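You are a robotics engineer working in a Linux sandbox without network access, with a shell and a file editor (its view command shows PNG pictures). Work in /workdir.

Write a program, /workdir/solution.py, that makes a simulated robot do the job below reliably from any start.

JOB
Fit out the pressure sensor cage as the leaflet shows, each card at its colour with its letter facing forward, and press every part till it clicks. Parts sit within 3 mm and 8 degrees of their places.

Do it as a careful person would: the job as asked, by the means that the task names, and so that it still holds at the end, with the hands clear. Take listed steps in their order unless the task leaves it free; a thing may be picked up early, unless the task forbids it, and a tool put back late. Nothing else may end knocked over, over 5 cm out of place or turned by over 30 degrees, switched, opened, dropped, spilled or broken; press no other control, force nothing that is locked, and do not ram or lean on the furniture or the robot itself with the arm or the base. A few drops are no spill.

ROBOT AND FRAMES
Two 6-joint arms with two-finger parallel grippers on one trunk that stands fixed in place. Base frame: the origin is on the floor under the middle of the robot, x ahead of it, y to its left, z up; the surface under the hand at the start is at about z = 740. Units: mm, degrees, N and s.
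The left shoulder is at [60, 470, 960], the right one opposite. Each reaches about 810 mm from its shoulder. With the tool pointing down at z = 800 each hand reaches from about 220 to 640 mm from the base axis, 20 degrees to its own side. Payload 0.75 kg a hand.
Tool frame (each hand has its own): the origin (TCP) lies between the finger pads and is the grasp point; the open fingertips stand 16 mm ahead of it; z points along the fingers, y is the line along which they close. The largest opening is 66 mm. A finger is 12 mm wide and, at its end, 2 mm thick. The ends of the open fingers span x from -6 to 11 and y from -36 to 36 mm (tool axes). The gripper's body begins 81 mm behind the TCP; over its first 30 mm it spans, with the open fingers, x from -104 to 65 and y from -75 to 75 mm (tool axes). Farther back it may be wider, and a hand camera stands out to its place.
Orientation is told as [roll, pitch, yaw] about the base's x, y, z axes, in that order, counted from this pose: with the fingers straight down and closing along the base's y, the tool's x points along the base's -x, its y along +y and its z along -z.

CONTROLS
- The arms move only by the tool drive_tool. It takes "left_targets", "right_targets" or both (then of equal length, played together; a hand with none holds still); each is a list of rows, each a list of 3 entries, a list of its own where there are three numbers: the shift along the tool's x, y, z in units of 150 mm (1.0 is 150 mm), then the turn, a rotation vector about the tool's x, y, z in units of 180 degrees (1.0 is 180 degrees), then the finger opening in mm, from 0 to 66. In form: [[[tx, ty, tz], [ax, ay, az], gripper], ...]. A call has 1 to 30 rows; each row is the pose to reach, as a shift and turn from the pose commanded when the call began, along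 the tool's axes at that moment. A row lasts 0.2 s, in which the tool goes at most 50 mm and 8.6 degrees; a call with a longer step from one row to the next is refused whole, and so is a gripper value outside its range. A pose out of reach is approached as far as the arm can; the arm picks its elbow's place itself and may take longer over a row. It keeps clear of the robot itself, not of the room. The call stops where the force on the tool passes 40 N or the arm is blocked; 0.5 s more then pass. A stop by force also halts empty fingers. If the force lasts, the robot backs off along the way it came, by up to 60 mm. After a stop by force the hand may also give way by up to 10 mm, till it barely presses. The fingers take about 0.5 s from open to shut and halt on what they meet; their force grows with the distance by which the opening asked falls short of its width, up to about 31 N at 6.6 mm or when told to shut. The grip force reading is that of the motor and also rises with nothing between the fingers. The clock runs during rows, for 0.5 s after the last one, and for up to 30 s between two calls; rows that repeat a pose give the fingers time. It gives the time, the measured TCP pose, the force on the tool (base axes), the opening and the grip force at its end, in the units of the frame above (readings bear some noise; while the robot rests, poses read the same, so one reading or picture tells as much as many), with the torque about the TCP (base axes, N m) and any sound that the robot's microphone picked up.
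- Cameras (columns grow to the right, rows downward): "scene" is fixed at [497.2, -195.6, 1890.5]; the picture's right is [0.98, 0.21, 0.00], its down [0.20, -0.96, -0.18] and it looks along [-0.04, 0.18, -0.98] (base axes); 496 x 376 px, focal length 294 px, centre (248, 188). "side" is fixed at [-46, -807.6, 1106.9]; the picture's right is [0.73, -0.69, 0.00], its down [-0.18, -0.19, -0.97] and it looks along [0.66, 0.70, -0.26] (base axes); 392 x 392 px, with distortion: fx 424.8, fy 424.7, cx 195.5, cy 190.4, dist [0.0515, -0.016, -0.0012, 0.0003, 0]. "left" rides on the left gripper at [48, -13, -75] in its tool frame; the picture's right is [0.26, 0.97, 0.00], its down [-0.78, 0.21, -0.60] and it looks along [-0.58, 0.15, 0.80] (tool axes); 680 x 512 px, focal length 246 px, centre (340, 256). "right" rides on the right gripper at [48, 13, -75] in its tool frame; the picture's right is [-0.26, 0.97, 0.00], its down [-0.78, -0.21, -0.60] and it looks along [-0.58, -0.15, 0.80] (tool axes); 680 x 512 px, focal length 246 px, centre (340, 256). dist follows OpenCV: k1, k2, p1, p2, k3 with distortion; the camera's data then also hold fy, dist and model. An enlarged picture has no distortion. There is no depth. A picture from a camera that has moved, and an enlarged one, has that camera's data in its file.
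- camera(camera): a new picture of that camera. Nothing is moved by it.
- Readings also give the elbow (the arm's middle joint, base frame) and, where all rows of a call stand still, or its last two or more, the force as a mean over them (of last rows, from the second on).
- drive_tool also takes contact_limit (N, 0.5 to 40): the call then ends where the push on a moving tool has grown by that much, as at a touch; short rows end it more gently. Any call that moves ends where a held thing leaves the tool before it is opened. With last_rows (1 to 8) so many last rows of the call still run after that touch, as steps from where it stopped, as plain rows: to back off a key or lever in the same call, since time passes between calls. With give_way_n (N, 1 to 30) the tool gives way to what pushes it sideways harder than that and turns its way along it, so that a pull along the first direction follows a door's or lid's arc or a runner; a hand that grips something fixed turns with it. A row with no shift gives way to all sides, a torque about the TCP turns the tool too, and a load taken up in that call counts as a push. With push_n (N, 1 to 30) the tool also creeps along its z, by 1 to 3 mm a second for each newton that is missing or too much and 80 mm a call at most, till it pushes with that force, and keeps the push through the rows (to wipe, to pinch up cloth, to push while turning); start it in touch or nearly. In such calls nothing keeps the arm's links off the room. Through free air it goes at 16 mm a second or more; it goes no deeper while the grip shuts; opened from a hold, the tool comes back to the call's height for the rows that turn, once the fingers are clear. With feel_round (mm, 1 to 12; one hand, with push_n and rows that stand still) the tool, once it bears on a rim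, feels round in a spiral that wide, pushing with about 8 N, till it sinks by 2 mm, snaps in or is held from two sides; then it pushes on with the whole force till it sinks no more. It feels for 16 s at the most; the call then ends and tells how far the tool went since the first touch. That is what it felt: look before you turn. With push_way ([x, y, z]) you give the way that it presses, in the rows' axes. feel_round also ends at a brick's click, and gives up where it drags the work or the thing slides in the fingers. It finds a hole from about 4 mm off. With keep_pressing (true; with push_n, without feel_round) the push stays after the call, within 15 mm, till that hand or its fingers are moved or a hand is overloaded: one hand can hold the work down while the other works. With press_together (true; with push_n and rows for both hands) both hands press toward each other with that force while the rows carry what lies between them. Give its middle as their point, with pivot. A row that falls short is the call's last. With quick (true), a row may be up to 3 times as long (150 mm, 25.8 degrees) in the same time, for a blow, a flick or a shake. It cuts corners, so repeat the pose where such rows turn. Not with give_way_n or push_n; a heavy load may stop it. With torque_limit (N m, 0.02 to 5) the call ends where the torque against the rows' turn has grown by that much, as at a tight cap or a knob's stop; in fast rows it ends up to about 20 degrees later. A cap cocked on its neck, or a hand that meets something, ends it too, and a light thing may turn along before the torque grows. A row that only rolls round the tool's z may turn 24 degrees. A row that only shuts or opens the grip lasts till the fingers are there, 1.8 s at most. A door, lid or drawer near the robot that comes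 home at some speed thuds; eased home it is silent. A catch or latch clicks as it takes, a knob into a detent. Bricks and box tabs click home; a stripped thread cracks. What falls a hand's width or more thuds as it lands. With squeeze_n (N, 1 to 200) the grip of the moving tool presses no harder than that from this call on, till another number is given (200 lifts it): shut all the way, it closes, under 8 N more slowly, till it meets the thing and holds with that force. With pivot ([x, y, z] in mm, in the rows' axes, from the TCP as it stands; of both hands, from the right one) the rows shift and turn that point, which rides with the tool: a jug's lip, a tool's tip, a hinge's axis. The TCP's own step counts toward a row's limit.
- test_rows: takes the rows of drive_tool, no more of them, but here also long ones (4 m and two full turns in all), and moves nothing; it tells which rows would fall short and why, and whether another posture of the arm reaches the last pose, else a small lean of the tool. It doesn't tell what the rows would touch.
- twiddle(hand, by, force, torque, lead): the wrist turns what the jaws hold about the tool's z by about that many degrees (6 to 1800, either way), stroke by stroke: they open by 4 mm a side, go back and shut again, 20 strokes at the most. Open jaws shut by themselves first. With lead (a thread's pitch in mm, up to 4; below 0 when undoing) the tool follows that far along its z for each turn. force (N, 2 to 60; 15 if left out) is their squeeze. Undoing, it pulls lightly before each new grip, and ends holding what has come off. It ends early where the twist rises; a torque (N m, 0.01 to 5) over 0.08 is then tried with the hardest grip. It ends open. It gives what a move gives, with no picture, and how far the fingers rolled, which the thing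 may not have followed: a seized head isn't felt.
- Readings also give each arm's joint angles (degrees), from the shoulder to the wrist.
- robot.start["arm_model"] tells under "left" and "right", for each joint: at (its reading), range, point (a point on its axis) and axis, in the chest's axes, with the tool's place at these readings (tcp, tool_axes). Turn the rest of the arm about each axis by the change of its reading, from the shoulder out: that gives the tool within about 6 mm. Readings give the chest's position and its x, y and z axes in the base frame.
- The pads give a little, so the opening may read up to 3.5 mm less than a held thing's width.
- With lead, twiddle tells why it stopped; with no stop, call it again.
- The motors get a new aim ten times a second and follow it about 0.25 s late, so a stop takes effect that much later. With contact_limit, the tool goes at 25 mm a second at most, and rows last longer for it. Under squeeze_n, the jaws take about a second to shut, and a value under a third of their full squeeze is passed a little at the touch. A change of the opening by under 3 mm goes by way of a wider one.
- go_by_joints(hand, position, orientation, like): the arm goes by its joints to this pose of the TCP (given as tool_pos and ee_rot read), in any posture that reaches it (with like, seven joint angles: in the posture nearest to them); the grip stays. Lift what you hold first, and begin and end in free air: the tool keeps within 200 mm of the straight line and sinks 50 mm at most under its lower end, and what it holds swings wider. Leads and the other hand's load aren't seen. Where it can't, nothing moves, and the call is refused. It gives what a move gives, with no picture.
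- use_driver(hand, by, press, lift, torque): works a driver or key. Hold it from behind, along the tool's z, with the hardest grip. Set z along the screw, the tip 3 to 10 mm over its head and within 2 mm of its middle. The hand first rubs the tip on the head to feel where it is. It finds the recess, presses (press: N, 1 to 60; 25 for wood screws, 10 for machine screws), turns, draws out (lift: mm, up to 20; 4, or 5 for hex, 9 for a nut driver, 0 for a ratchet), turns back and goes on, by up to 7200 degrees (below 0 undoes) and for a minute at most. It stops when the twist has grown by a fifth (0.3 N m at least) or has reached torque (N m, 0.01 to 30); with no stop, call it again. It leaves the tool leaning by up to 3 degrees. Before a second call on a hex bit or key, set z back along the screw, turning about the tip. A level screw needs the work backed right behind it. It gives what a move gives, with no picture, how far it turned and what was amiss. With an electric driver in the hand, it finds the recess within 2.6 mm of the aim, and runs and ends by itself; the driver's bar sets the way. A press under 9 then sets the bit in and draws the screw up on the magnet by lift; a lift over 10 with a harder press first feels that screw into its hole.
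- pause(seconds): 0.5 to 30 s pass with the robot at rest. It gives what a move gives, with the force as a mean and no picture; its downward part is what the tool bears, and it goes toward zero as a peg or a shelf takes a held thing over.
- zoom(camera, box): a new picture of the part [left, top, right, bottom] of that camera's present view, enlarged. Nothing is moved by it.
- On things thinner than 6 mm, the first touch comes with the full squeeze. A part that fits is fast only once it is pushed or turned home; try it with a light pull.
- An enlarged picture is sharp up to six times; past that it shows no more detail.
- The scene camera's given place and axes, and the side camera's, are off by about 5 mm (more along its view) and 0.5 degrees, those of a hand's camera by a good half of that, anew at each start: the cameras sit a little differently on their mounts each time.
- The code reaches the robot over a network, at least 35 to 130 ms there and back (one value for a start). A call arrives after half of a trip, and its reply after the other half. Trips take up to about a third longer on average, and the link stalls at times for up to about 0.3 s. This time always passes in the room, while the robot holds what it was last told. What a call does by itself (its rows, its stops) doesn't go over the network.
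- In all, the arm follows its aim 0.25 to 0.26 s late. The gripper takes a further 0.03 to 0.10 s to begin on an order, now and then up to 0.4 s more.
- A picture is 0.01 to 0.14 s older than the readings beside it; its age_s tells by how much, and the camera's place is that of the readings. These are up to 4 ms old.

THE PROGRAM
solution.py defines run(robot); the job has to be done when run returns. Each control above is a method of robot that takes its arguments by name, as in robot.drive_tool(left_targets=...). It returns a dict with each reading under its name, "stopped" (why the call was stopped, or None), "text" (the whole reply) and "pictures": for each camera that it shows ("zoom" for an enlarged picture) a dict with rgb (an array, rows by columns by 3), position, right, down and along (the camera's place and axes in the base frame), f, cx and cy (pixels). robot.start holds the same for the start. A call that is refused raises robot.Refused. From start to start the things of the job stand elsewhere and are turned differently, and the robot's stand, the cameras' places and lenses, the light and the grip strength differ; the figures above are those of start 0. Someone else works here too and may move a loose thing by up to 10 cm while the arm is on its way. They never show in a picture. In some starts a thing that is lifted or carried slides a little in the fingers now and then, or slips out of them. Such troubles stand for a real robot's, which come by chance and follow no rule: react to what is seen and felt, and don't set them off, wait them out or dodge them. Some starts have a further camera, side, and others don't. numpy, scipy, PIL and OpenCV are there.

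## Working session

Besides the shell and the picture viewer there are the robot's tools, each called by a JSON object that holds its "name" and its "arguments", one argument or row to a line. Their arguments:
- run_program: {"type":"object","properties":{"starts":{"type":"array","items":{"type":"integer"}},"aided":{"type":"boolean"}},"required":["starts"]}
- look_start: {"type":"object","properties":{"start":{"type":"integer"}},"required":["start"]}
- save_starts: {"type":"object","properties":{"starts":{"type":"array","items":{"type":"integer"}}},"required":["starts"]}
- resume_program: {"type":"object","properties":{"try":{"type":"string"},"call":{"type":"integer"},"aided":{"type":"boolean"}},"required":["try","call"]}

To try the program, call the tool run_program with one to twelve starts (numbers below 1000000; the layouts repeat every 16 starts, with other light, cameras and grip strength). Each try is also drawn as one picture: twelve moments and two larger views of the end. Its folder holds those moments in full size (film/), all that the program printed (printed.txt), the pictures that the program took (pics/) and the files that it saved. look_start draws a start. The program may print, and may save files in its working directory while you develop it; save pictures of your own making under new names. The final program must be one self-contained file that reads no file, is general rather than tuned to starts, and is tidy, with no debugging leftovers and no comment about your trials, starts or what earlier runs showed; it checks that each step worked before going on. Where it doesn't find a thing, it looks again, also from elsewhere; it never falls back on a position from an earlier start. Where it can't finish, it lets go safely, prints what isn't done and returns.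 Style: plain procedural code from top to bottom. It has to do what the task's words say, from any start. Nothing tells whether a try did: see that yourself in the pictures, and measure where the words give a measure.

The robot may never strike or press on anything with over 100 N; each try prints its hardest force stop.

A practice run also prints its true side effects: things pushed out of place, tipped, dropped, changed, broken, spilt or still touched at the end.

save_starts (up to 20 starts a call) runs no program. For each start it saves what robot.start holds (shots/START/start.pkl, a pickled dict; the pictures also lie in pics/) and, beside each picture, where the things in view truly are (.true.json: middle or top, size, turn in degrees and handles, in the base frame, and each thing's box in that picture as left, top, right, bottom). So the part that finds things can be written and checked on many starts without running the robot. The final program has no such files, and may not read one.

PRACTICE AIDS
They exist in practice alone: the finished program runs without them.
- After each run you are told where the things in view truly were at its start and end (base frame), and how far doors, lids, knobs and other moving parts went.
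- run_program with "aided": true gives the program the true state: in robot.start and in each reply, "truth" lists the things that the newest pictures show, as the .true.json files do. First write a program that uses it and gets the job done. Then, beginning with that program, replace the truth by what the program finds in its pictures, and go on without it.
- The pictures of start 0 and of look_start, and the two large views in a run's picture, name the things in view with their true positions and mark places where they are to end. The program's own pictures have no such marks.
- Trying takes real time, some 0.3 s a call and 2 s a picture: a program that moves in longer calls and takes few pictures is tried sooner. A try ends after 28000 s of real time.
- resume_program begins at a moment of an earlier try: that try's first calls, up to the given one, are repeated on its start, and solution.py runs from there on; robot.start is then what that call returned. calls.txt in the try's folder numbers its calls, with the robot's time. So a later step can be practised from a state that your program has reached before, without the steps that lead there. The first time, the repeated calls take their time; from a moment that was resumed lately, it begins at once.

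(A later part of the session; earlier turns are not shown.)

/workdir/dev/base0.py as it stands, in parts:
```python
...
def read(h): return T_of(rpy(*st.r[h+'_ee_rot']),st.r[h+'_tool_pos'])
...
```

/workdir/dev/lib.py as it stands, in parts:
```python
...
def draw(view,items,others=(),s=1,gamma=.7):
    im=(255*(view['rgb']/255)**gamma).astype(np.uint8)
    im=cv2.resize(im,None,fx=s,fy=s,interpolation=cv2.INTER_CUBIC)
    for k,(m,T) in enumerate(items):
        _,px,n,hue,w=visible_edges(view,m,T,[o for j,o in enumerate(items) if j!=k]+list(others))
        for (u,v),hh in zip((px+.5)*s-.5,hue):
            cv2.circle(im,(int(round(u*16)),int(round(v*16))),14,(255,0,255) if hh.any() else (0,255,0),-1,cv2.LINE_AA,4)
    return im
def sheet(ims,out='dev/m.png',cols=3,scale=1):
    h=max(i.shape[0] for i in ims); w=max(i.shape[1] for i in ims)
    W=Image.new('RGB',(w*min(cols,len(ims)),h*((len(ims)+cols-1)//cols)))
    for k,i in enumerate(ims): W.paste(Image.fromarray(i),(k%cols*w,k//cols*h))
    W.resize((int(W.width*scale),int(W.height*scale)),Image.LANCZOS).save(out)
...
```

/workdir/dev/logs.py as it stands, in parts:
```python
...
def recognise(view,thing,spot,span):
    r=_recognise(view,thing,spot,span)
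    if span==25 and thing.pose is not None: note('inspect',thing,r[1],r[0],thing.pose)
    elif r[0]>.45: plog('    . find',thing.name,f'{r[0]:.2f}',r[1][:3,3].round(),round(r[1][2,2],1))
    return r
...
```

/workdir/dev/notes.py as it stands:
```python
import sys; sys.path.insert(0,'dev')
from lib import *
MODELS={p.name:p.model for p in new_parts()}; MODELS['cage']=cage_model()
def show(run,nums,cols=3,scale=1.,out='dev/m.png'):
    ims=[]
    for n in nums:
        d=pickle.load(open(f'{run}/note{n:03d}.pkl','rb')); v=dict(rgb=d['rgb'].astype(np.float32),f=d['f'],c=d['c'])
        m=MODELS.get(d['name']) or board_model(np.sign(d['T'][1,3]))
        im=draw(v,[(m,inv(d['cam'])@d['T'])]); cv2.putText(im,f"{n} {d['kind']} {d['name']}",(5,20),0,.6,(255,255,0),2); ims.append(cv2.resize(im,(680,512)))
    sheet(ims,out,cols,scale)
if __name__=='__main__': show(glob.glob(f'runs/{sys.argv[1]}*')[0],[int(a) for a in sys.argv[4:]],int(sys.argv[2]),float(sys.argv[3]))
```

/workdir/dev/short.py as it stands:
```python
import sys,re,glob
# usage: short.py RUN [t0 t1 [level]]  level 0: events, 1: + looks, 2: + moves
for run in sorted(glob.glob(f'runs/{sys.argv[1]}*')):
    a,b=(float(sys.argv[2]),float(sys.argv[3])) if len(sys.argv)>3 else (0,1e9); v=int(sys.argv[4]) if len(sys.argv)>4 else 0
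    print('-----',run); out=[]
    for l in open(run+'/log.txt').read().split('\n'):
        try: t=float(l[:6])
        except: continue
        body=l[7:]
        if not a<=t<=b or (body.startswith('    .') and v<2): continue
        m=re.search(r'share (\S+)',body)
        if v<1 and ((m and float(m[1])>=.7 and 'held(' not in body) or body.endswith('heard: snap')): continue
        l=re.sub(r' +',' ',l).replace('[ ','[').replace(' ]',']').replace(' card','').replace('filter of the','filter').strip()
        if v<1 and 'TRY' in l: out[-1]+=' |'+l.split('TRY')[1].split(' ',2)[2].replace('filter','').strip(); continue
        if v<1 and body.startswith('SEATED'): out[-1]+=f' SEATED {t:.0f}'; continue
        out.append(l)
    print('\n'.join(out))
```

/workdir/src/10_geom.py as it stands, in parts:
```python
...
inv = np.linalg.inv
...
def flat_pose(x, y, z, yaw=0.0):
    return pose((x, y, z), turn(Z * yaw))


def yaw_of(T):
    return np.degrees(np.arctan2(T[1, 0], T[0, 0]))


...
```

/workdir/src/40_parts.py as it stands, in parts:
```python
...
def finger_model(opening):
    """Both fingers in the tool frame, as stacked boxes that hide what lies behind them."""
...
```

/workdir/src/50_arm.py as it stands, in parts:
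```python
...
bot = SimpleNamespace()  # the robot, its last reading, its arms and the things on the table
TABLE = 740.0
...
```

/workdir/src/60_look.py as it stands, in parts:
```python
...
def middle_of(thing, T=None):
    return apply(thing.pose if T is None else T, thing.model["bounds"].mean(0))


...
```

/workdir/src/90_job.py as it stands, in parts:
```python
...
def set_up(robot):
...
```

{"name": "run_program", "arguments": {
  "starts": [32,34,41,45]
}}

```text
start 32: the program ran to its end; ended at 988 s after 603 calls; force stops 0; side effects: none; picture: runs/024_start32/film.png
truly, at the start (base frame, mm): sensor cage middle [584.0, 54.0, 766.0], turned -94.0 degrees; red sensor card middle [590.0, 413.0, 785.0], turned -90.0 degrees; yellow sensor card middle [590.0, 313.0, 785.0], turned -90.0 degrees; green sensor card middle [589.0, 463.0, 785.0], turned -90.0 degrees; blue sensor card middle [590.0, 363.0, 785.0], turned -90.0 degrees; black controller card middle [590.0, 261.0, 781.0], turned -90.0 degrees; lock bar middle [570.0, -440.0, 757.0], turned -12.0 degrees; line filter middle [401.0, -106.0, 757.0], turned 124.0 degrees; line filter middle [637.0, -343.0, 765.0], turned 154.0 degrees; line filter middle [475.0, -286.0, 765.0], turned -78.0 degrees; line filter middle [486.0, -244.0, 765.0], turned -40.0 degrees; terminal block middle [396.0, -316.0, 758.0], turned -170.0 degrees; fuse carrier middle [414.0, -57.0, 757.0], turned -111.0 degrees; parts board middle [578.0, -250.0, 753.0], turned -90.0 degrees; parts board middle [580.0, 363.0, 750.0], turned -90.0 degrees
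truly, at the end (base frame, mm): sensor cage middle [598.0, 37.0, 766.0], turned -88.0 degrees; red sensor card middle [601.0, 107.0, 791.0], turned -88.0 degrees; yellow sensor card middle [602.0, 74.0, 791.0], turned -88.0 degrees; green sensor card middle [604.0, 41.0, 791.0], turned -87.0 degrees; blue sensor card middle [605.0, 9.0, 791.0], turned -88.0 degrees; black controller card middle [606.0, -28.0, 787.0], turned -87.0 degrees; lock bar middle [580.0, 37.0, 798.0], turned 92.0 degrees; line filter middle [613.0, 107.0, 838.0], turned -104.0 degrees; line filter middle [614.0, 74.0, 837.0], turned -162.0 degrees; line filter middle [617.0, 9.0, 837.0], turned -33.0 degrees; line filter middle [616.0, 41.0, 837.0], turned -13.0 degrees; terminal block middle [661.0, 11.0, 758.0], turned -178.0 degrees; fuse carrier middle [332.0, -252.0, 757.0], turned -124.0 degrees
Trouble: the cage is not where it was.
Trouble: the terminal block is not where it was.
Trouble: the terminal block is not where it was.
Trouble: the fingers did not get round the terminal block.
Trouble: the terminal block is not where it was.
Trouble: the cage is not where it was.
Not done: the terminal block is not fitted; the fuse carrier is not fitted.

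start 34: the program ran to its end; ended at 883 s after 548 calls; force stops 0; side effects: none; picture: runs/024_start34/film.png
truly, at the start (base frame, mm): sensor cage middle [583.0, -40.0, 766.0], turned -91.0 degrees; red sensor card middle [587.0, 314.0, 785.0], turned -87.0 degrees; yellow sensor card middle [592.0, 214.0, 785.0], turned -87.0 degrees; green sensor card middle [585.0, 364.0, 785.0], turned -87.0 degrees; blue sensor card middle [589.0, 264.0, 785.0], turned -87.0 degrees; black controller card middle [685.0, 164.0, 781.0], turned 11.0 degrees; lock bar middle [747.0, -362.0, 762.0], turned -52.0 degrees; line filter middle [400.0, -75.0, 757.0], turned -91.0 degrees; line filter middle [468.0, -326.0, 765.0], turned -89.0 degrees; line filter middle [354.0, -246.0, 757.0], turned 1.0 degrees; line filter middle [669.0, -519.0, 750.0], turned 1.0 degrees; terminal block middle [396.0, -1.0, 758.0], turned -77.0 degrees; fuse carrier middle [390.0, -248.0, 749.0], turned -91.0 degrees; parts board middle [578.0, -350.0, 753.0], turned -90.0 degrees; parts board middle [579.0, 263.0, 750.0], turned -87.0 degrees
truly, at the end (base frame, mm): sensor cage middle [581.0, -37.0, 766.0], turned -92.0 degrees; red sensor card middle [589.0, 33.0, 791.0], turned -92.0 degrees; yellow sensor card middle [588.0, 0.0, 791.0], turned -92.0 degrees; green sensor card middle [587.0, -33.0, 791.0], turned -92.0 degrees; blue sensor card middle [585.0, -65.0, 791.0], turned -92.0 degrees; black controller card middle [629.0, 236.0, 770.0], turned 3.0 degrees; lock bar middle [747.0, -362.0, 762.0], turned -52.0 degrees; line filter middle [330.0, -299.0, 757.0], turned -110.0 degrees; line filter middle [468.0, -326.0, 765.0], turned -89.0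 degrees; line filter middle [354.0, -246.0, 757.0], turned 1.0 degrees; line filter middle [669.0, -519.0, 750.0], turned 1.0 degrees; terminal block middle [351.0, 302.0, 758.0], turned -120.0 degrees; fuse carrier middle [390.0, -248.0, 749.0], turned -91.0 degrees; parts board middle [578.0, -350.0, 753.0], turned -90.0 degrees
Trouble: the black card slipped.
Trouble: the black card is not where it was.
Trouble: the black card is not where it was.
Trouble: the black card is not where it was.
Trouble: the black card is not where it was.
Trouble: the black card is not to be found.
Trouble: the black card is not to be found.
Trouble: the black card is not where it was.
Trouble: the black card is not where it was.
Trouble: the black card is not where it was.
Trouble: the black card is not where it was.
Trouble: there is no way to take the black card.
Not done: the black card is not fitted; the lock bar is not fitted; the filter of the red card is not fitted; the filter of the yellow card is not fitted; the filter of the green card is not fitted; the filter of the blue card is not fitted; the terminal block is not fitted; the fuse carrier is not fitted.

start 41: the program ran to its end; ended at 760 s after 523 calls; force stops 0; side effects: none; picture: runs/024_start41/film.png
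truly, at the start (base frame, mm): sensor cage middle [578.0, 10.0, 766.0], turned -90.0 degrees; red sensor card middle [575.0, 373.0, 785.0], turned -92.0 degrees; yellow sensor card middle [572.0, 273.0, 785.0], turned -92.0 degrees; green sensor card middle [576.0, 423.0, 785.0], turned -92.0 degrees; blue sensor card middle [574.0, 323.0, 785.0], turned -92.0 degrees; black controller card middle [628.0, 206.0, 781.0], turned 152.0 degrees; lock bar middle [412.0, -435.0, 757.0], turned -18.0 degrees; line filter middle [516.0, -185.0, 765.0], turned 50.0 degrees; line filter middle [397.0, -196.0, 757.0], turned -122.0 degrees; line filter middle [541.0, -295.0, 765.0], turned 173.0 degrees; line filter middle [690.0, -292.0, 765.0], turned -177.0 degrees; terminal block middle [726.0, -398.0, 756.0], turned -109.0 degrees; fuse carrier middle [489.0, -141.0, 757.0], turned 20.0 degrees; parts board middle [578.0, -300.0, 753.0], turned -90.0 degrees
truly, at the end (base frame, mm): sensor cage middle [574.0, 2.0, 766.0], turned -89.0 degrees; red sensor card middle [577.0, 72.0, 791.0], turned -89.0 degrees; yellow sensor card middle [578.0, 39.0, 791.0], turned -89.0 degrees; green sensor card middle [579.0, 6.0, 791.0], turned -89.0 degrees; blue sensor card middle [580.0, -27.0, 791.0], turned -89.0 degrees; black controller card middle [580.0, -64.0, 788.0], turned -89.0 degrees; lock bar middle [555.0, 2.0, 798.0], turned 91.0 degrees; line filter middle [591.0, 6.0, 837.0], turned 74.0 degrees; line filter middle [592.0, -28.0, 837.0], turned -94.0 degrees; line filter middle [590.0, 39.0, 837.0], turned -145.0 degrees; line filter middle [589.0, 71.0, 837.0], turned -134.0 degrees; terminal block middle [576.0, 122.0, 772.0], turned 92.0 degrees; fuse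 carrier middle [582.0, -118.0, 773.0], turned 79.0 degrees
Trouble: the cage is not where it was.
All parts are fitted and have clicked.

start 45: the program ran to its end; ended at 703 s after 515 calls; force stops 0; side effects: none; picture: runs/024_start45/film.png
truly, at the start (base frame, mm): sensor cage middle [578.0, -48.0, 766.0], turned -87.0 degrees; red sensor card middle [588.0, 320.0, 785.0], turned -90.0 degrees; yellow sensor card middle [588.0, 220.0, 785.0], turned -90.0 degrees; green sensor card middle [588.0, 370.0, 785.0], turned -90.0 degrees; blue sensor card middle [588.0, 270.0, 785.0], turned -90.0 degrees; black controller card middle [651.0, 149.0, 781.0], turned -144.0 degrees; lock bar middle [765.0, -421.0, 757.0], turned 90.0 degrees; line filter middle [686.0, -514.0, 757.0], turned 40.0 degrees; line filter middle [454.0, -107.0, 757.0], turned -8.0 degrees; line filter middle [604.0, -293.0, 765.0], turned -162.0 degrees; line filter middle [471.0, -367.0, 765.0], turned -49.0 degrees; terminal block middle [511.0, -241.0, 766.0], turned 104.0 degrees; fuse carrier middle [483.0, -214.0, 757.0], turned 158.0 degrees; parts board middle [578.0, 270.0, 750.0], turned -90.0 degrees
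truly, at the end (base frame, mm): sensor cage middle [576.0, -40.0, 766.0], turned -91.0 degrees; red sensor card middle [583.0, 29.0, 791.0], turned -91.0 degrees; yellow sensor card middle [582.0, -4.0, 791.0], turned -91.0 degrees; green sensor card middle [581.0, -37.0, 791.0], turned -91.0 degrees; blue sensor card middle [580.0, -70.0, 791.0], turned -91.0 degrees; black controller card middle [580.0, -107.0, 787.0], turned -91.0 degrees; lock bar middle [557.0, -40.0, 798.0], turned 89.0 degrees; line filter middle [594.0, -4.0, 837.0], turned 110.0 degrees; line filter middle [592.0, -70.0, 837.0], turned 27.0 degrees; line filter middle [594.0, 29.0, 837.0], turned -123.0 degrees; line filter middle [593.0, -37.0, 837.0], turned 6.0 degrees; terminal block middle [584.0, 79.0, 772.0], turned -90.0 degrees; fuse carrier middle [578.0, -161.0, 773.0], turned 155.0 degrees
Trouble: the green card slipped.
Trouble: the filter of the red card slipped.
All parts are fitted and have clicked.
```

```bash
cd /workdir && cat > dev/ev.sh <<'E'
#!/bin/bash
# usage: ev.sh RUN [t0 t1]  compact event list
cd /workdir
python dev/short.py "$@" | sed -E 's/ \([0-9]+s, real [0-9]+\)//; s/ cost ([0-9]+) final (T|F)[a-z]+/ c\1\2/; s/(\|[a-z]* ?(IN|--)( rub)?) \[[^]]*\]/\1/g; s/\|[a-z]+ (IN|--)/|\1/g; s/moved \[[^]]*\] //; s/  +/ /g' | cut -c1-200
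E
chmod +x dev/ev.sh; dev/ev.sh 024_start32 | sed -E 's/FIND (.{60}).*/FIND \1/'
```

```text
----- runs/024_start32
5.6 #0 FIND scene cage:[584 50 766] parts :[578 360 750] parts :[581 -25
37.7 calib left True 6 1.6 [0.02 0.34 0.09 0.43 -1.09 2.24]
62.4 calib right True 6 4.2 [-0.74 -0.06 -0.11 -3.83 -0.94 -1.71]
66.2 #1 FIND scene
71.1 == filter red right c41F w 21 tilts 1 0 to [323. -298.]
93.3 == fuse carrier right c30F w 19 tilts 1 0 to [347. -248.]
123.4 #10 look cage share 0.36 at [595.8 50.2 740.2] up 1.0
123.4 TROUBLE the cage is not where it was
154.4 == red left c1T w 18 tilts 0 0 to [349. 103.] |IN SEATED 179
181.4 == yellow left c8T w 18 tilts 0 0 to [349. 70.] |IN SEATED 208
211.2 == green left c8T w 18 tilts 0 0 to [349. 37.] |IN rub SEATED 242
245.2 == blue left c8T w 18 tilts 1 0 to [349. 4.] |IN SEATED 271
274.1 == black left c13T w 26 tilts 5 5 to [348. -33.]
289.4 #42 held(0.70) black share 0.72 at [340.3 -31.2 785.5] up 1.0 |IN SEATED 300
306.7 == lock bar right c6T w 25.4 tilts 9 11 to [309. 33.]
323.3 #47 look cage share 0.45 at [333.8 33.6 739.4] up 1.0
345.1 #50 look cage share 0.60 at [339.7 35.4 739.9] up 1.0 |IN rub SEATED 365
364.6 == filter red right c13T w 21 tilts 24 24 to [359. 101.] |IN rub SEATED 405
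416.1 == filter yellow right c6T w 21 tilts 16 14 to [365. 71.] |IN SEATED 445
447.4 == filter green right c3T w 21 tilts 11 11 to [367. 38.] |IN rub SEATED 475
478.1 == filter blue right c1T w 21 tilts 1 1 to [364. 7.] |IN SEATED 507
512.3 == terminal block right c133F w 16 tilts 39 50 to [310. -308.]
549.1 == terminal block right c72F w 16 tilts 44 45 to [445. -4.]
573.2 #81 look terminal block share 0.65 at [311.7 -329.7 756.3] up 0.01
583.0 #82 held(0.73) terminal block share 0.89 at [442. -0.8 760.9] up 1.0
593.2 == terminal block left c18T w 32 tilts 6 4 to [347. 153.]
604.6 #84 look terminal block share 0.37 at [439.8 5.7 743.8] up 1.0
604.6 TROUBLE the terminal block is not where it was
607.2 == terminal block right c140F w 16 tilts 35 55 to [311. -309.]
659.9 == terminal block right c77F w 16 tilts 34 55 to [445. -5.]
701.5 #93 look terminal block share 0.64 at [450. 12.2 741.8] up 1.0
701.5 == terminal block left c11T w 32 tilts 6 4 to [347. 153.]
712.6 #94 look terminal block share 0.38 at [441.9 4. 741.4] up 1.0
712.6 TROUBLE the terminal block is not where it was
715.3 == terminal block right c139F w 16 tilts 35 55 to [311. -309.]
765.2 == terminal block right c73F w 16 tilts 44 45 to [445. -4.]
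788.0 #101 look terminal block share 0.65 at [310.2 -327.5 756.4] up 0.01
788.0 ! drive_tool right hand out of reach, approached as far as the arm can: row 1 (row 1: the arm would meet the robot's body;
788.9 ! drive_tool right hand out of reach, approached as far as the arm can: row 1 (row 1: the arm would meet the robot's body;
789.6 ! drive_tool right hand out of reach, approached as far as the arm can: row 1 (row 1: the arm would meet the robot's body;
790.4 ! drive_tool right hand out of reach, approached as far as the arm can: row 1 (row 1: the arm would meet the robot's body;
791.1 ! drive_tool right hand out of reach, approached as far as the arm can: row 1 (row 1: the arm would meet the robot's body;
791.9 TROUBLE the fingers did not get round the terminal block
791.9 ! drive_tool right hand out of reach, approached as far as the arm can: row 1 (row 1: the arm would meet the robot's body;
793.2 == terminal block right c73F w 16 tilts 40 50 to [445. -4.]
793.2 ! drive_tool right hand out of reach, approached as far as the arm can: row 1 (row 1: the arm would meet the robot's body;
836.4 #105 look terminal block share 0.65 at [449.3 1.8 742.8] up 1.0
836.4 == terminal block left c20T w 16 tilts 15 14 to [342. 155.]
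849.5 #106 look terminal block share 0.35 at [446.3 -0.2 742.6] up 1.0
849.5 TROUBLE the terminal block is not where it was
854.6 == terminal block right c140F w 16 tilts 35 55 to [311. -309.]
904.9 == terminal block right c75F w 16 tilts 34 55 to [445. -5.]
927.6 #113 look terminal block share 0.64 at [310.6 -328.2 756.5] up 0.01
947.2 #115 look terminal block share 0.57 at [447.3 5.8 743.4] up 1.0
956.1 #116 look cage share 0.38 at [324.9 32.5 739.7] up 1.0
956.1 TROUBLE the cage is not where it was
```

```bash
cd /workdir && python dev/short.py 024_start32 505 612 1 | cut -c1-150; python dev/notes.py 024_start32 4 0.55 10 47 50 116 78 81 84 85 2>&1 | tail -3
```

```text
----- runs/024_start32
507.1 SEATED filter blue
512.3 #76 inspect terminal block share 0.95 moved [-0.3 5.3 36.7 35.7 -176. -1.5] at [399. -317.9 776.8] up -1.0
512.3 == terminal block right cost 133 final False w 16 tilts 39 50 to [310. -308.] (18s, real 676)
531.6 #77 look terminal block share 0.99 moved [1.3 -2.8 -1.2 -0.3 2.2 -0.9] at [400.3 -320.7 775.5] up -1.0
542.9 #78 held terminal block share 0.97 moved [0.2 -0.2 -0.3 0.3 0.3 0.1] at [319. -322.8 782.] up 0.01
549.1 #79 look terminal block share 0.92 moved [-1.4 0.9 2.4 1.7 -0.9 -1.] at [318.1 -323.9 758.4] up 0.02
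549.1 == terminal block right cost 72 final False w 16 tilts 44 45 to [445. -4.] (17s, real 724)
571.1 #80 look terminal block share 0.75 moved [-5.4 -6.2 -2.2 -1.8 2.2 0.4] at [312.7 -330.1 756.2] up 0.01
573.2 #81 look terminal block share 0.65 moved [-1. 0.5 0.1 -0.4 0.8 -0.1] at [311.7 -329.7 756.3] up 0.01
583.0 #82 held(0.73) terminal block share 0.89 moved [-0.3 -1.4 -0.5 -1.1 0.1 -0.2] at [442. -0.8 760.9] up 1.0
593.2 #83 look terminal block share 0.74 moved [0.5 3.7 4.4 0.9 -1.2 0.1] at [446.6 7.6 744.4] up 1.0
593.2 == terminal block left cost 18 final True w 32 tilts 6 4 to [347. 153.] (2s, real 766)
604.6 #84 look terminal block share 0.37 moved [-6.8 -1.9 -0.5 -1.2 -1.7 0.7] at [439.8 5.7 743.8] up 1.0
604.6 TROUBLE the terminal block is not where it was
607.2 #85 inspect terminal block share 0.94 moved [-17. -1.6 31.4 179.2 1.4 2.1] at [429.7 6. 775.8] up -1.0
607.2 == terminal block right cost 140 final False w 16 tilts 35 55 to [311. -309.] (17s, real 795)
```

View /workdir/dev/m.png

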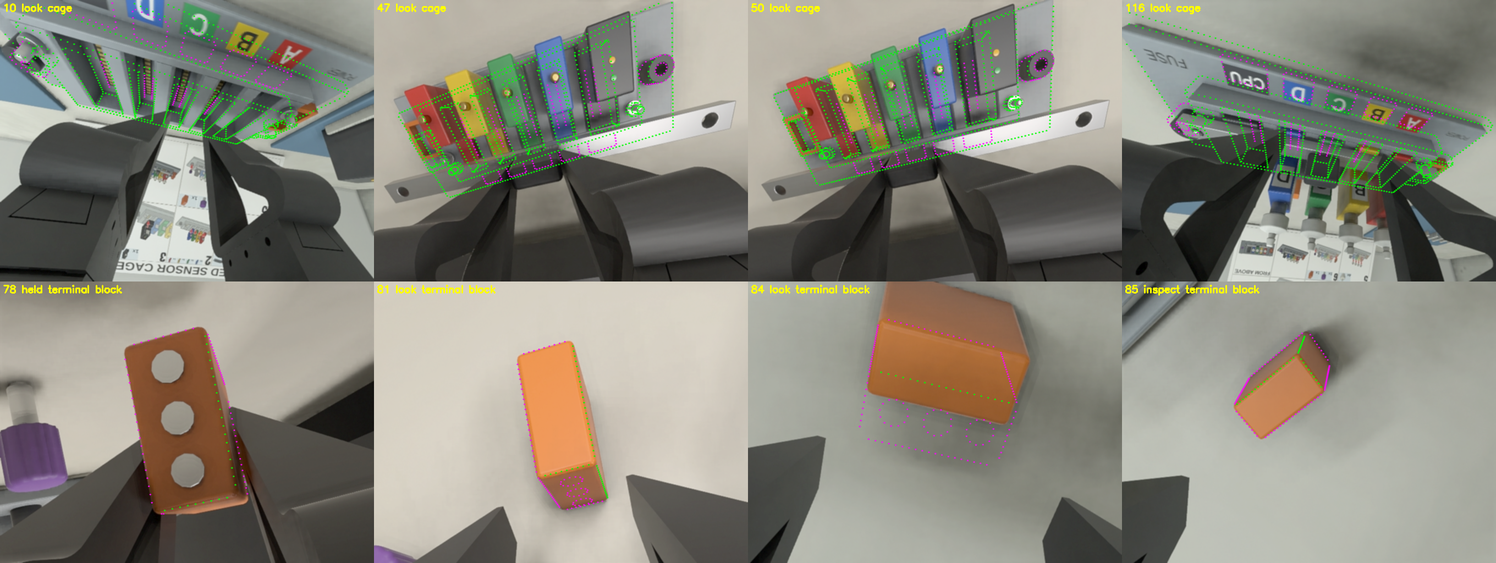

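```bash
cd /workdir && python dev/short.py 024_start32 607 716 1 | cut -c1-130; python dev/notes.py 024_start32 4 0.55 76 77 86 87 88 89 91 93 2>&1 | tail -3; cat dev/notes.py
```

```text
----- runs/024_start32
607.2 #85 inspect terminal block share 0.94 moved [-17. -1.6 31.4 179.2 1.4 2.1] at [429.7 6. 775.8] up -1.0
607.2 == terminal block right cost 140 final False w 16 tilts 35 55 to [311. -309.] (17s, real 795)
633.4 #86 look terminal block share 1.00 moved [13.2 0. 1.7 -0.6 -0. -0.] at [442.9 6.1 777.6] up -1.0
635.1 #87 look terminal block share 0.98 moved [-0.1 -0.3 -0. -0.2 0.1 0.1] at [442.7 5.7 777.5] up -1.0
654.4 #88 held terminal block share 0.95 moved [0.7 -1.2 1. -0.5 -0.4 0.] at [319.7 -320.8 783.9] up -0.01
659.9 #89 look terminal block share 0.90 moved [-0.8 0.6 2.8 1.7 -0.8 1.3] at [315.5 -322.1 758.8] up 0.02
659.9 == terminal block right cost 77 final False w 16 tilts 34 55 to [445. -5.] (15s, real 858)
679.5 #90 look terminal block share 0.92 moved [-5.5 -5.3 -2.2 -0.6 -0.3 -0.7] at [310.1 -327.4 756.6] up 0.01
681.4 #91 look terminal block share 0.80 moved [-0.5 0.2 0.1 -0.2 0.2 0.] at [309.5 -327.2 756.7] up 0.01
693.1 #92 held terminal block share 0.96 moved [0. 0.6 -0.2 1.5 -0. -0.1] at [440.6 -1.8 758.] up 1.0
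701.5 #93 look terminal block share 0.64 moved [1.3 7.9 1.8 -0.1 -1. 1.6] at [450. 12.2 741.8] up 1.0
701.5 == terminal block left cost 11 final True w 32 tilts 6 4 to [347. 153.] (2s, real 903)
712.6 #94 look terminal block share 0.38 moved [-8.1 -8.2 -0.4 -2. -1.1 -2.] at [441.9 4. 741.4] up 1.0
712.6 TROUBLE the terminal block is not where it was
715.3 #95 inspect terminal block share 0.94 moved [-19.3 -6.4 33.8 -179.9 -2.8 -1.9] at [430.7 5.8 775.6] up -1.0
715.3 == terminal block right cost 139 final False w 16 tilts 35 55 to [311. -309.] (16s, real 933)
import sys; sys.path.insert(0,'dev')
from lib import *
MODELS={p.name:p.model for p in new_parts()}; MODELS['cage']=cage_model()
def show(run,nums,cols=3,scale=1.,out='dev/m.png'):
    ims=[]
    for n in nums:
        d=pickle.load(open(f'{run}/note{n:03d}.pkl','rb')); v=dict(rgb=d['rgb'].astype(np.float32),f=d['f'],c=d['c'])
        m=MODELS.get(d['name']) or board_model(np.sign(d['T'][1,3]))
        im=draw(v,[(m,inv(d['cam'])@d['T'])]); cv2.putText(im,f"{n} {d['kind']} {d['name']}",(5,20),0,.6,(255,255,0),2); ims.append(cv2.resize(im,(680,512)))
    sheet(ims,out,cols,scale)
if __name__=='__main__': show(glob.glob(f'runs/{sys.argv[1]}*')[0],[int(a) for a in sys.argv[4:]],int(sys.argv[2]),float(sys.argv[3]))
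```

View /workdir/dev/m.png

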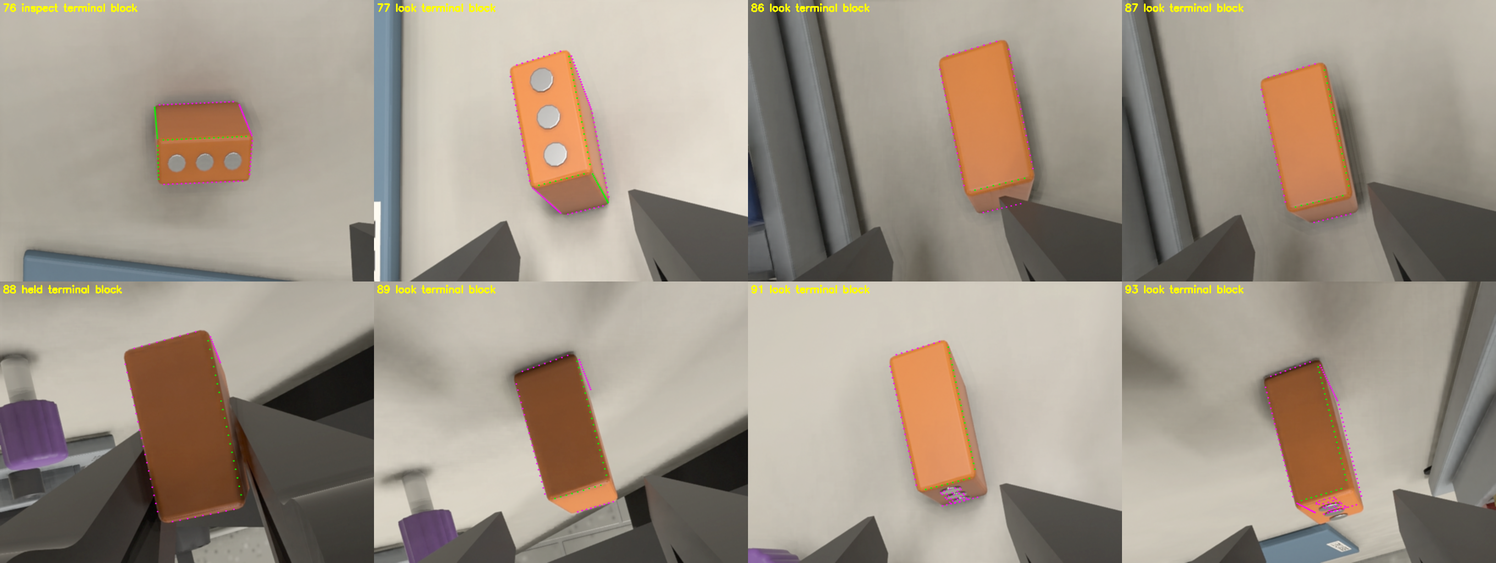

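```bash
cd /workdir && cat > dev/replay.py <<'E'
exec(open('dev/lib.py').read())
def load(run,n):
    """restores bot state and view of a note"""
    run=glob.glob(f'runs/{run}*')[0]; s=int(run.split('start')[1])%16
    set_up(SimpleNamespace(start=pickle.load(open(f'shots/{s}/start.pkl','rb'))))
    d=pickle.load(open(f'{run}/note{n:03d}.pkl','rb'))
    for t in bot.things: t.pose=d['things'].get(t.name)
    b=[t for t in bot.boards]
    truth=json.load(open(f'shots/{s}/pics/000_scene.true.json'))['things']
    for t in truth:
        if t['name']=='parts board': bot.boards[int(t['centre'][1]<0)].pose=flat_pose(*t['centre'][:2],TABLE,t['yaw']+90)
    thing=[t for t in bot.things if t.name==d['name']][0]
    view=dict(rgb=d['rgb'].astype(np.float32),f=d['f'],c=d['c'],pose=d['cam'],covers=[(finger_model(d.get('gap',66)),P) for _,P in d['covers'][:1]])
    return d,thing,view
E
cat > /tmp/t.py <<'E'
__file__='/workdir/dev/x.py'
exec(open('dev/replay.py').read())
_fr=fit_resting; ims=[]
def fit_resting(v,t,g,*a,**k):
    r=_fr(v,t,g,*a,**k); print('  up',r[1][2,2].round(1),round(r[0],2),r[1][:3,3].round(1),yaw_of(r[1]).round())
    if abs(r[1][2,2])>.9: ims.append(draw(v[0],[(t.model,inv(v[0]['pose'])@r[1])]))
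    return r
for n in (76,95):
    d,thing,view=load('024_start32',n); print(n)
    recognise(view,thing,middle_of(thing,d['was']),25)
sheet([cv2.resize(i[130:400,170:520],(680,512)) for i in ims],cols=4,scale=.55)
E
python /tmp/t.py
```

```text
76
  up 1.0 0.95 [ 399.3 -317.2  739.8] -79.0
  up 0.0 0.44 [ 403.2 -332.9  747.6] -169.0
  up -0.0 0.41 [ 391.4 -318.8  748.1] 101.0
  up 0.0 0.88 [ 396.  -301.9  759.3] -158.0
  up -0.0 0.89 [ 402.5 -337.   759.5] -161.0
  up -1.0 1.0 [ 399.  -317.9  776.8] -79.0
95
  up 1.0 0.94 [430.9   5.7 739.4] -90.0
  up 0.0 0.23 [459.5   0.5 747.8] -83.0
  up 0.0 0.31 [427.   -2.7 747.3] 90.0
  up -0.0 0.78 [431.3  21.  754.4] 121.0
  up 0.0 0.54 [432.2 -14.3 754.7] 131.0
  up -1.0 0.99 [430.7   5.8 775.6] -90.0
```

View /workdir/dev/m.png

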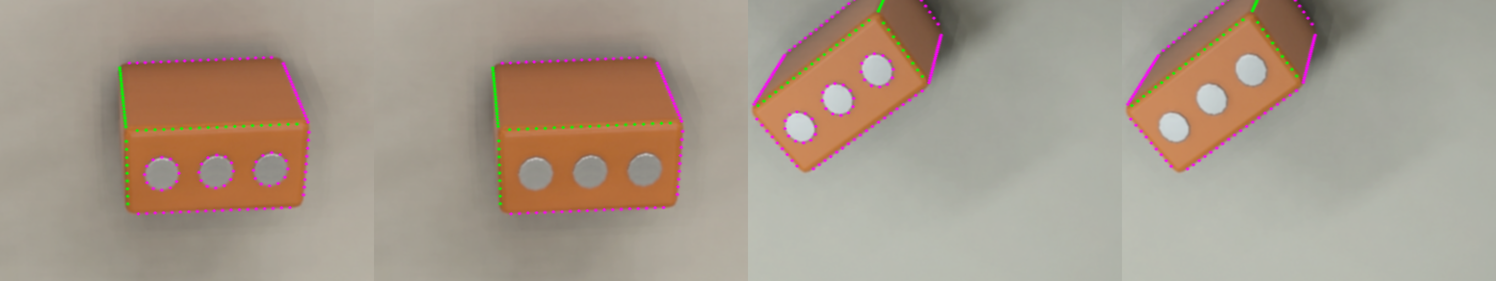

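```bash
cd /workdir && dev/ev.sh 024_start34 240 420 1 | sed -E 's/FIND (.{60}).*/FIND \1/' | tail -32; grep -B6 -A3 "slipped" runs/024_start34/log.txt runs/024_start45/log.txt -h | cut -c1-140 | sed 's/  */ /g'
```

```text
270.6 #29 look cage share 0.88 at [332.4 -33. 739.7] up 1.0
278.3 TRY green IN [-0.6 -0.5 -4.5]
280.6 ! drive_tool heard: snap
285.3 SEATED green
288.4 #30 inspect blue share 0.95 at [580.2 260.6 748.4] up 1.0
288.4 == blue left c17T w 44 tilts 15 15 to [351. -63.]
293.9 #31 look blue share 0.78 at [581. 258.8 749.] up 1.0
303.4 #32 held blue share 0.94 at [343.6 -65.3 863.2] up 1.0
303.4 #33 look cage share 0.79 at [332.1 -34. 738.1] up 1.0
305.3 #34 held(0.80) blue share 0.84 at [340.7 -62.9 783.5] up 1.0
305.3 #35 look cage share 0.91 at [332.5 -34.4 738.2] up 1.0
314.3 TRY blue c IN rub [-0.6 -0. -9.6]
315.3 ! drive_tool heard: snap
320.5 SEATED blue
323.4 #36 inspect black share 0.92 at [676.2 159.6 749.9] up 1.0
323.4 == black left c33T w 44 tilts 35 35 to [351. -98.]
328.1 #37 look black share 0.93 at [677.9 160.3 750.5] up 1.0
332.2 ! drive_tool left hand out of reach, approached as far as the arm can: row 2 (row 2: joint 2 at its end (1 is at the should
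339.7 ! drive_tool stopped in row 9 (left hand): the held thing left the tool; the commanded pose is now the measured one
342.2 TROUBLE the black slipped
348.0 #38 FIND scene black :[617 233 763]
356.6 #39 inspect black share 0.40 at [596.9 265.7 748.5] up 1.0
362.5 #40 inspect black share 0.55 at [635.9 202.3 767.] up 0.02
368.6 #41 FIND scene black :[617 233 763]
380.7 #42 inspect black share 0.34 at [632.1 199.6 767.6] up -0.0
386.6 #43 inspect black share 0.59 at [635.9 202.2 767.2] up 0.04
386.6 == black left c88F w 44 tilts 53 35 to [436. -12.]
406.1 #44 look black share 0.30 at [634.1 218.3 765.6] up 0.04
406.1 TROUBLE the black is not where it was
410.7 #45 inspect black share 0.43 at [621.4 239.9 747.4] up 1.0
416.9 #46 inspect black share 0.57 at [636.8 202.7 765.9] up 0.05
416.9 == black left c90F w 44 tilts 52 35 to [436. -12.]
 335.0 . l nudge/settle 1 [677.4 172.8 819.5] F [ 3.2 -1. -0.9] w 55.8 
 335.9 . l nudge/settle 1 [672.3 174.4 810.7] F [ 0.9 -0.6 1.3] w 55.8 
 336.9 . l nudge/settle 1 [673.8 171.8 812.1] F [ 4.8 -1.8 -0.9] w 55.8 
 338.5 . l set_opening/grip 4 [672.6 171.9 810.6] F [-1.9 1.8 1. ] w 43.3 
 339.7 . l move/take 3 [672. 172.1 826.8] F [ 4.7 -2.4 -1. ] w 43.7 
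 339.7 ! drive_tool stopped in row 9 (left hand): the held thing left the tool; the commanded pose is now the measured one
 342.2 TROUBLE the black card slipped
 342.2 . l move/travel 19 [620. 142.6 918.9] F [-4.4 3. -0.3] w 0.1 
 344.3 . l set_opening/free_hand 2 [621. 142. 918.] F [ 3.8 -2.4 1.2] w 11.8 
 348.0 . l move/travel 15 [217. 514.8 974. ] F [1.4 0.4 0.2] w 11.8 
--
 236.7 . l move/approach 3 [606.9 372. 815. ] F [1.2 0.2 1. ] w 29.5 
 237.7 . l nudge/settle 1 [602.9 372.9 814.2] F [-0.3 0.8 0.4] w 29.5 
 238.5 . l nudge/settle 1 [605.1 372.6 813. ] F [-1.1 0.1 0.1] w 29.5 
 240.1 . l set_opening/grip 4 [605.2 372.5 813.1] F [-4.1 0.7 0.4] w 16.9 
 241.3 . l move/take 3 [601.6 373.2 829.8] F [-0.5 -0.6 -2. ] w 16.9 
 241.3 ! drive_tool heard: thud stopped in row 17 (left hand): the held thing left the tool; the commanded pose is now the measured one
 245.1 TROUBLE the green card slipped
 245.1 . l move/travel 18 [385.2 23.4 921.5] F [ 4.6 -4.6 -0.1] w 0.1 
 247.3 . l set_opening/free_hand 2 [387.9 26.8 919.1] F [ 2.1 -3. 1.5] w 11.9 
 250.8 . l move/travel 14 [219.3 520.8 981. ] F [2.6 1.1 0.8] w 11.9 
--
 414.8 . r move/approach 3 [ 608.5 -291.8 772.9] F [-4.1 -1.8 1.2] w 33.0 
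 415.6 . r nudge/settle 1 [ 611.9 -290.7 774.6] F [0. 0. 0.4] w 33.0 
 416.4 . r nudge/settle 1 [ 610. -290.9 773.3] F [0.6 0.4 0.1] w 33.0 
 418.0 . r set_opening/grip 4 [ 608.6 -290.9 773.2] F [0.5 0.3 0.8] w 19.5 
 419.2 . r move/take 3 [ 605.3 -292.3 790.1] F [-0.4 -0.4 -2.3] w 19.4 
 419.2 ! drive_tool heard: thud stopped in row 16 (right hand): the held thing left the tool; the commanded pose is now the measured one
 423.0 TROUBLE the filter of the red card slipped
 423.0 . r move/travel 16 [367.9 22.5 875.7] F [4.3 6.1 0.7] w 0.0 
 424.8 . r set_opening/free_hand 2 [368.1 22.4 875.9] F [-0.4 -0.8 0.7] w 12.2 
 428.4 . r move/travel 15 [ 211.5 -515.1 978.8] F [ 0. 0. -1.] w 12.2 
```

```bash
cd /workdir && python dev/notes.py 024_start34 4 0.55 39 40 43 44; dev/ev.sh 024_start45 240 320 1 | sed -E 's/FIND (.{60}).*/FIND \1/' | head -24; dev/ev.sh 024_start45 420 470 1 | sed -E 's/FIND (.{60}).*/FIND \1/' | head -8
```

```text
----- runs/024_start45
241.3 ! drive_tool heard: thud stopped in row 17 (left hand): the held thing left the tool; the commanded pose is now the measured one
245.1 TROUBLE the green slipped
250.8 #26 FIND scene green :[434 155 777]
257.6 #27 inspect green share 0.89 at [441.1 152.4 744.9] up 0.99
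257.6 == green left c13T w 18 tilts 8 0 to [354. -33.]
262.3 #28 look green share 0.74 at [440.8 152.4 745.4] up 0.99
272.5 #29 held green share 0.90 at [344. -24.1 844.1] up 1.0
272.5 #30 look cage share 0.85 at [336.2 -37.1 739.6] up 1.0
274.6 #31 held green share 0.94 at [343.3 -35.3 790.8] up 1.0
274.6 #32 look cage share 0.86 at [335.9 -36.9 739.7] up 1.0
285.5 TRY green IN rub [-0.8 -0.1 -5.4]
287.7 ! drive_tool heard: snap
292.7 SEATED green
295.7 #33 inspect blue share 0.92 at [593.7 271.7 748.1] up 1.0
295.7 == blue left c18T w 44 tilts 15 15 to [355. -67.]
301.1 #34 look blue share 0.93 at [594.1 271.7 747.9] up 1.0
311.0 #35 held blue share 0.94 at [342.9 -66.7 866.] up 1.0
311.0 #36 look cage share 0.83 at [336.9 -37.5 738.6] up 1.0
312.8 #37 held blue share 0.93 at [346.2 -68.9 786.5] up 1.0
312.8 #38 look cage share 0.91 at [336.4 -37.7 738.2] up 1.0
----- runs/024_start45
423.0 TROUBLE the filter red slipped
428.4 #53 FIND scene filter:[454 -97 756]
435.2 #54 inspect filter red share 0.92 at [455.1 -96. 740.3] up 1.0
435.2 == filter red right c3T w 21 tilts 5 5 to [355. 36.]
441.1 #55 look filter red share 0.95 at [454.8 -96.5 741.] up 1.0
450.6 #56 held filter red share 0.93 at [354.7 36.1 848.5] up 1.0
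450.6 #57 look cage share 0.91 at [334.5 -36.1 738.2] up 1.0
```

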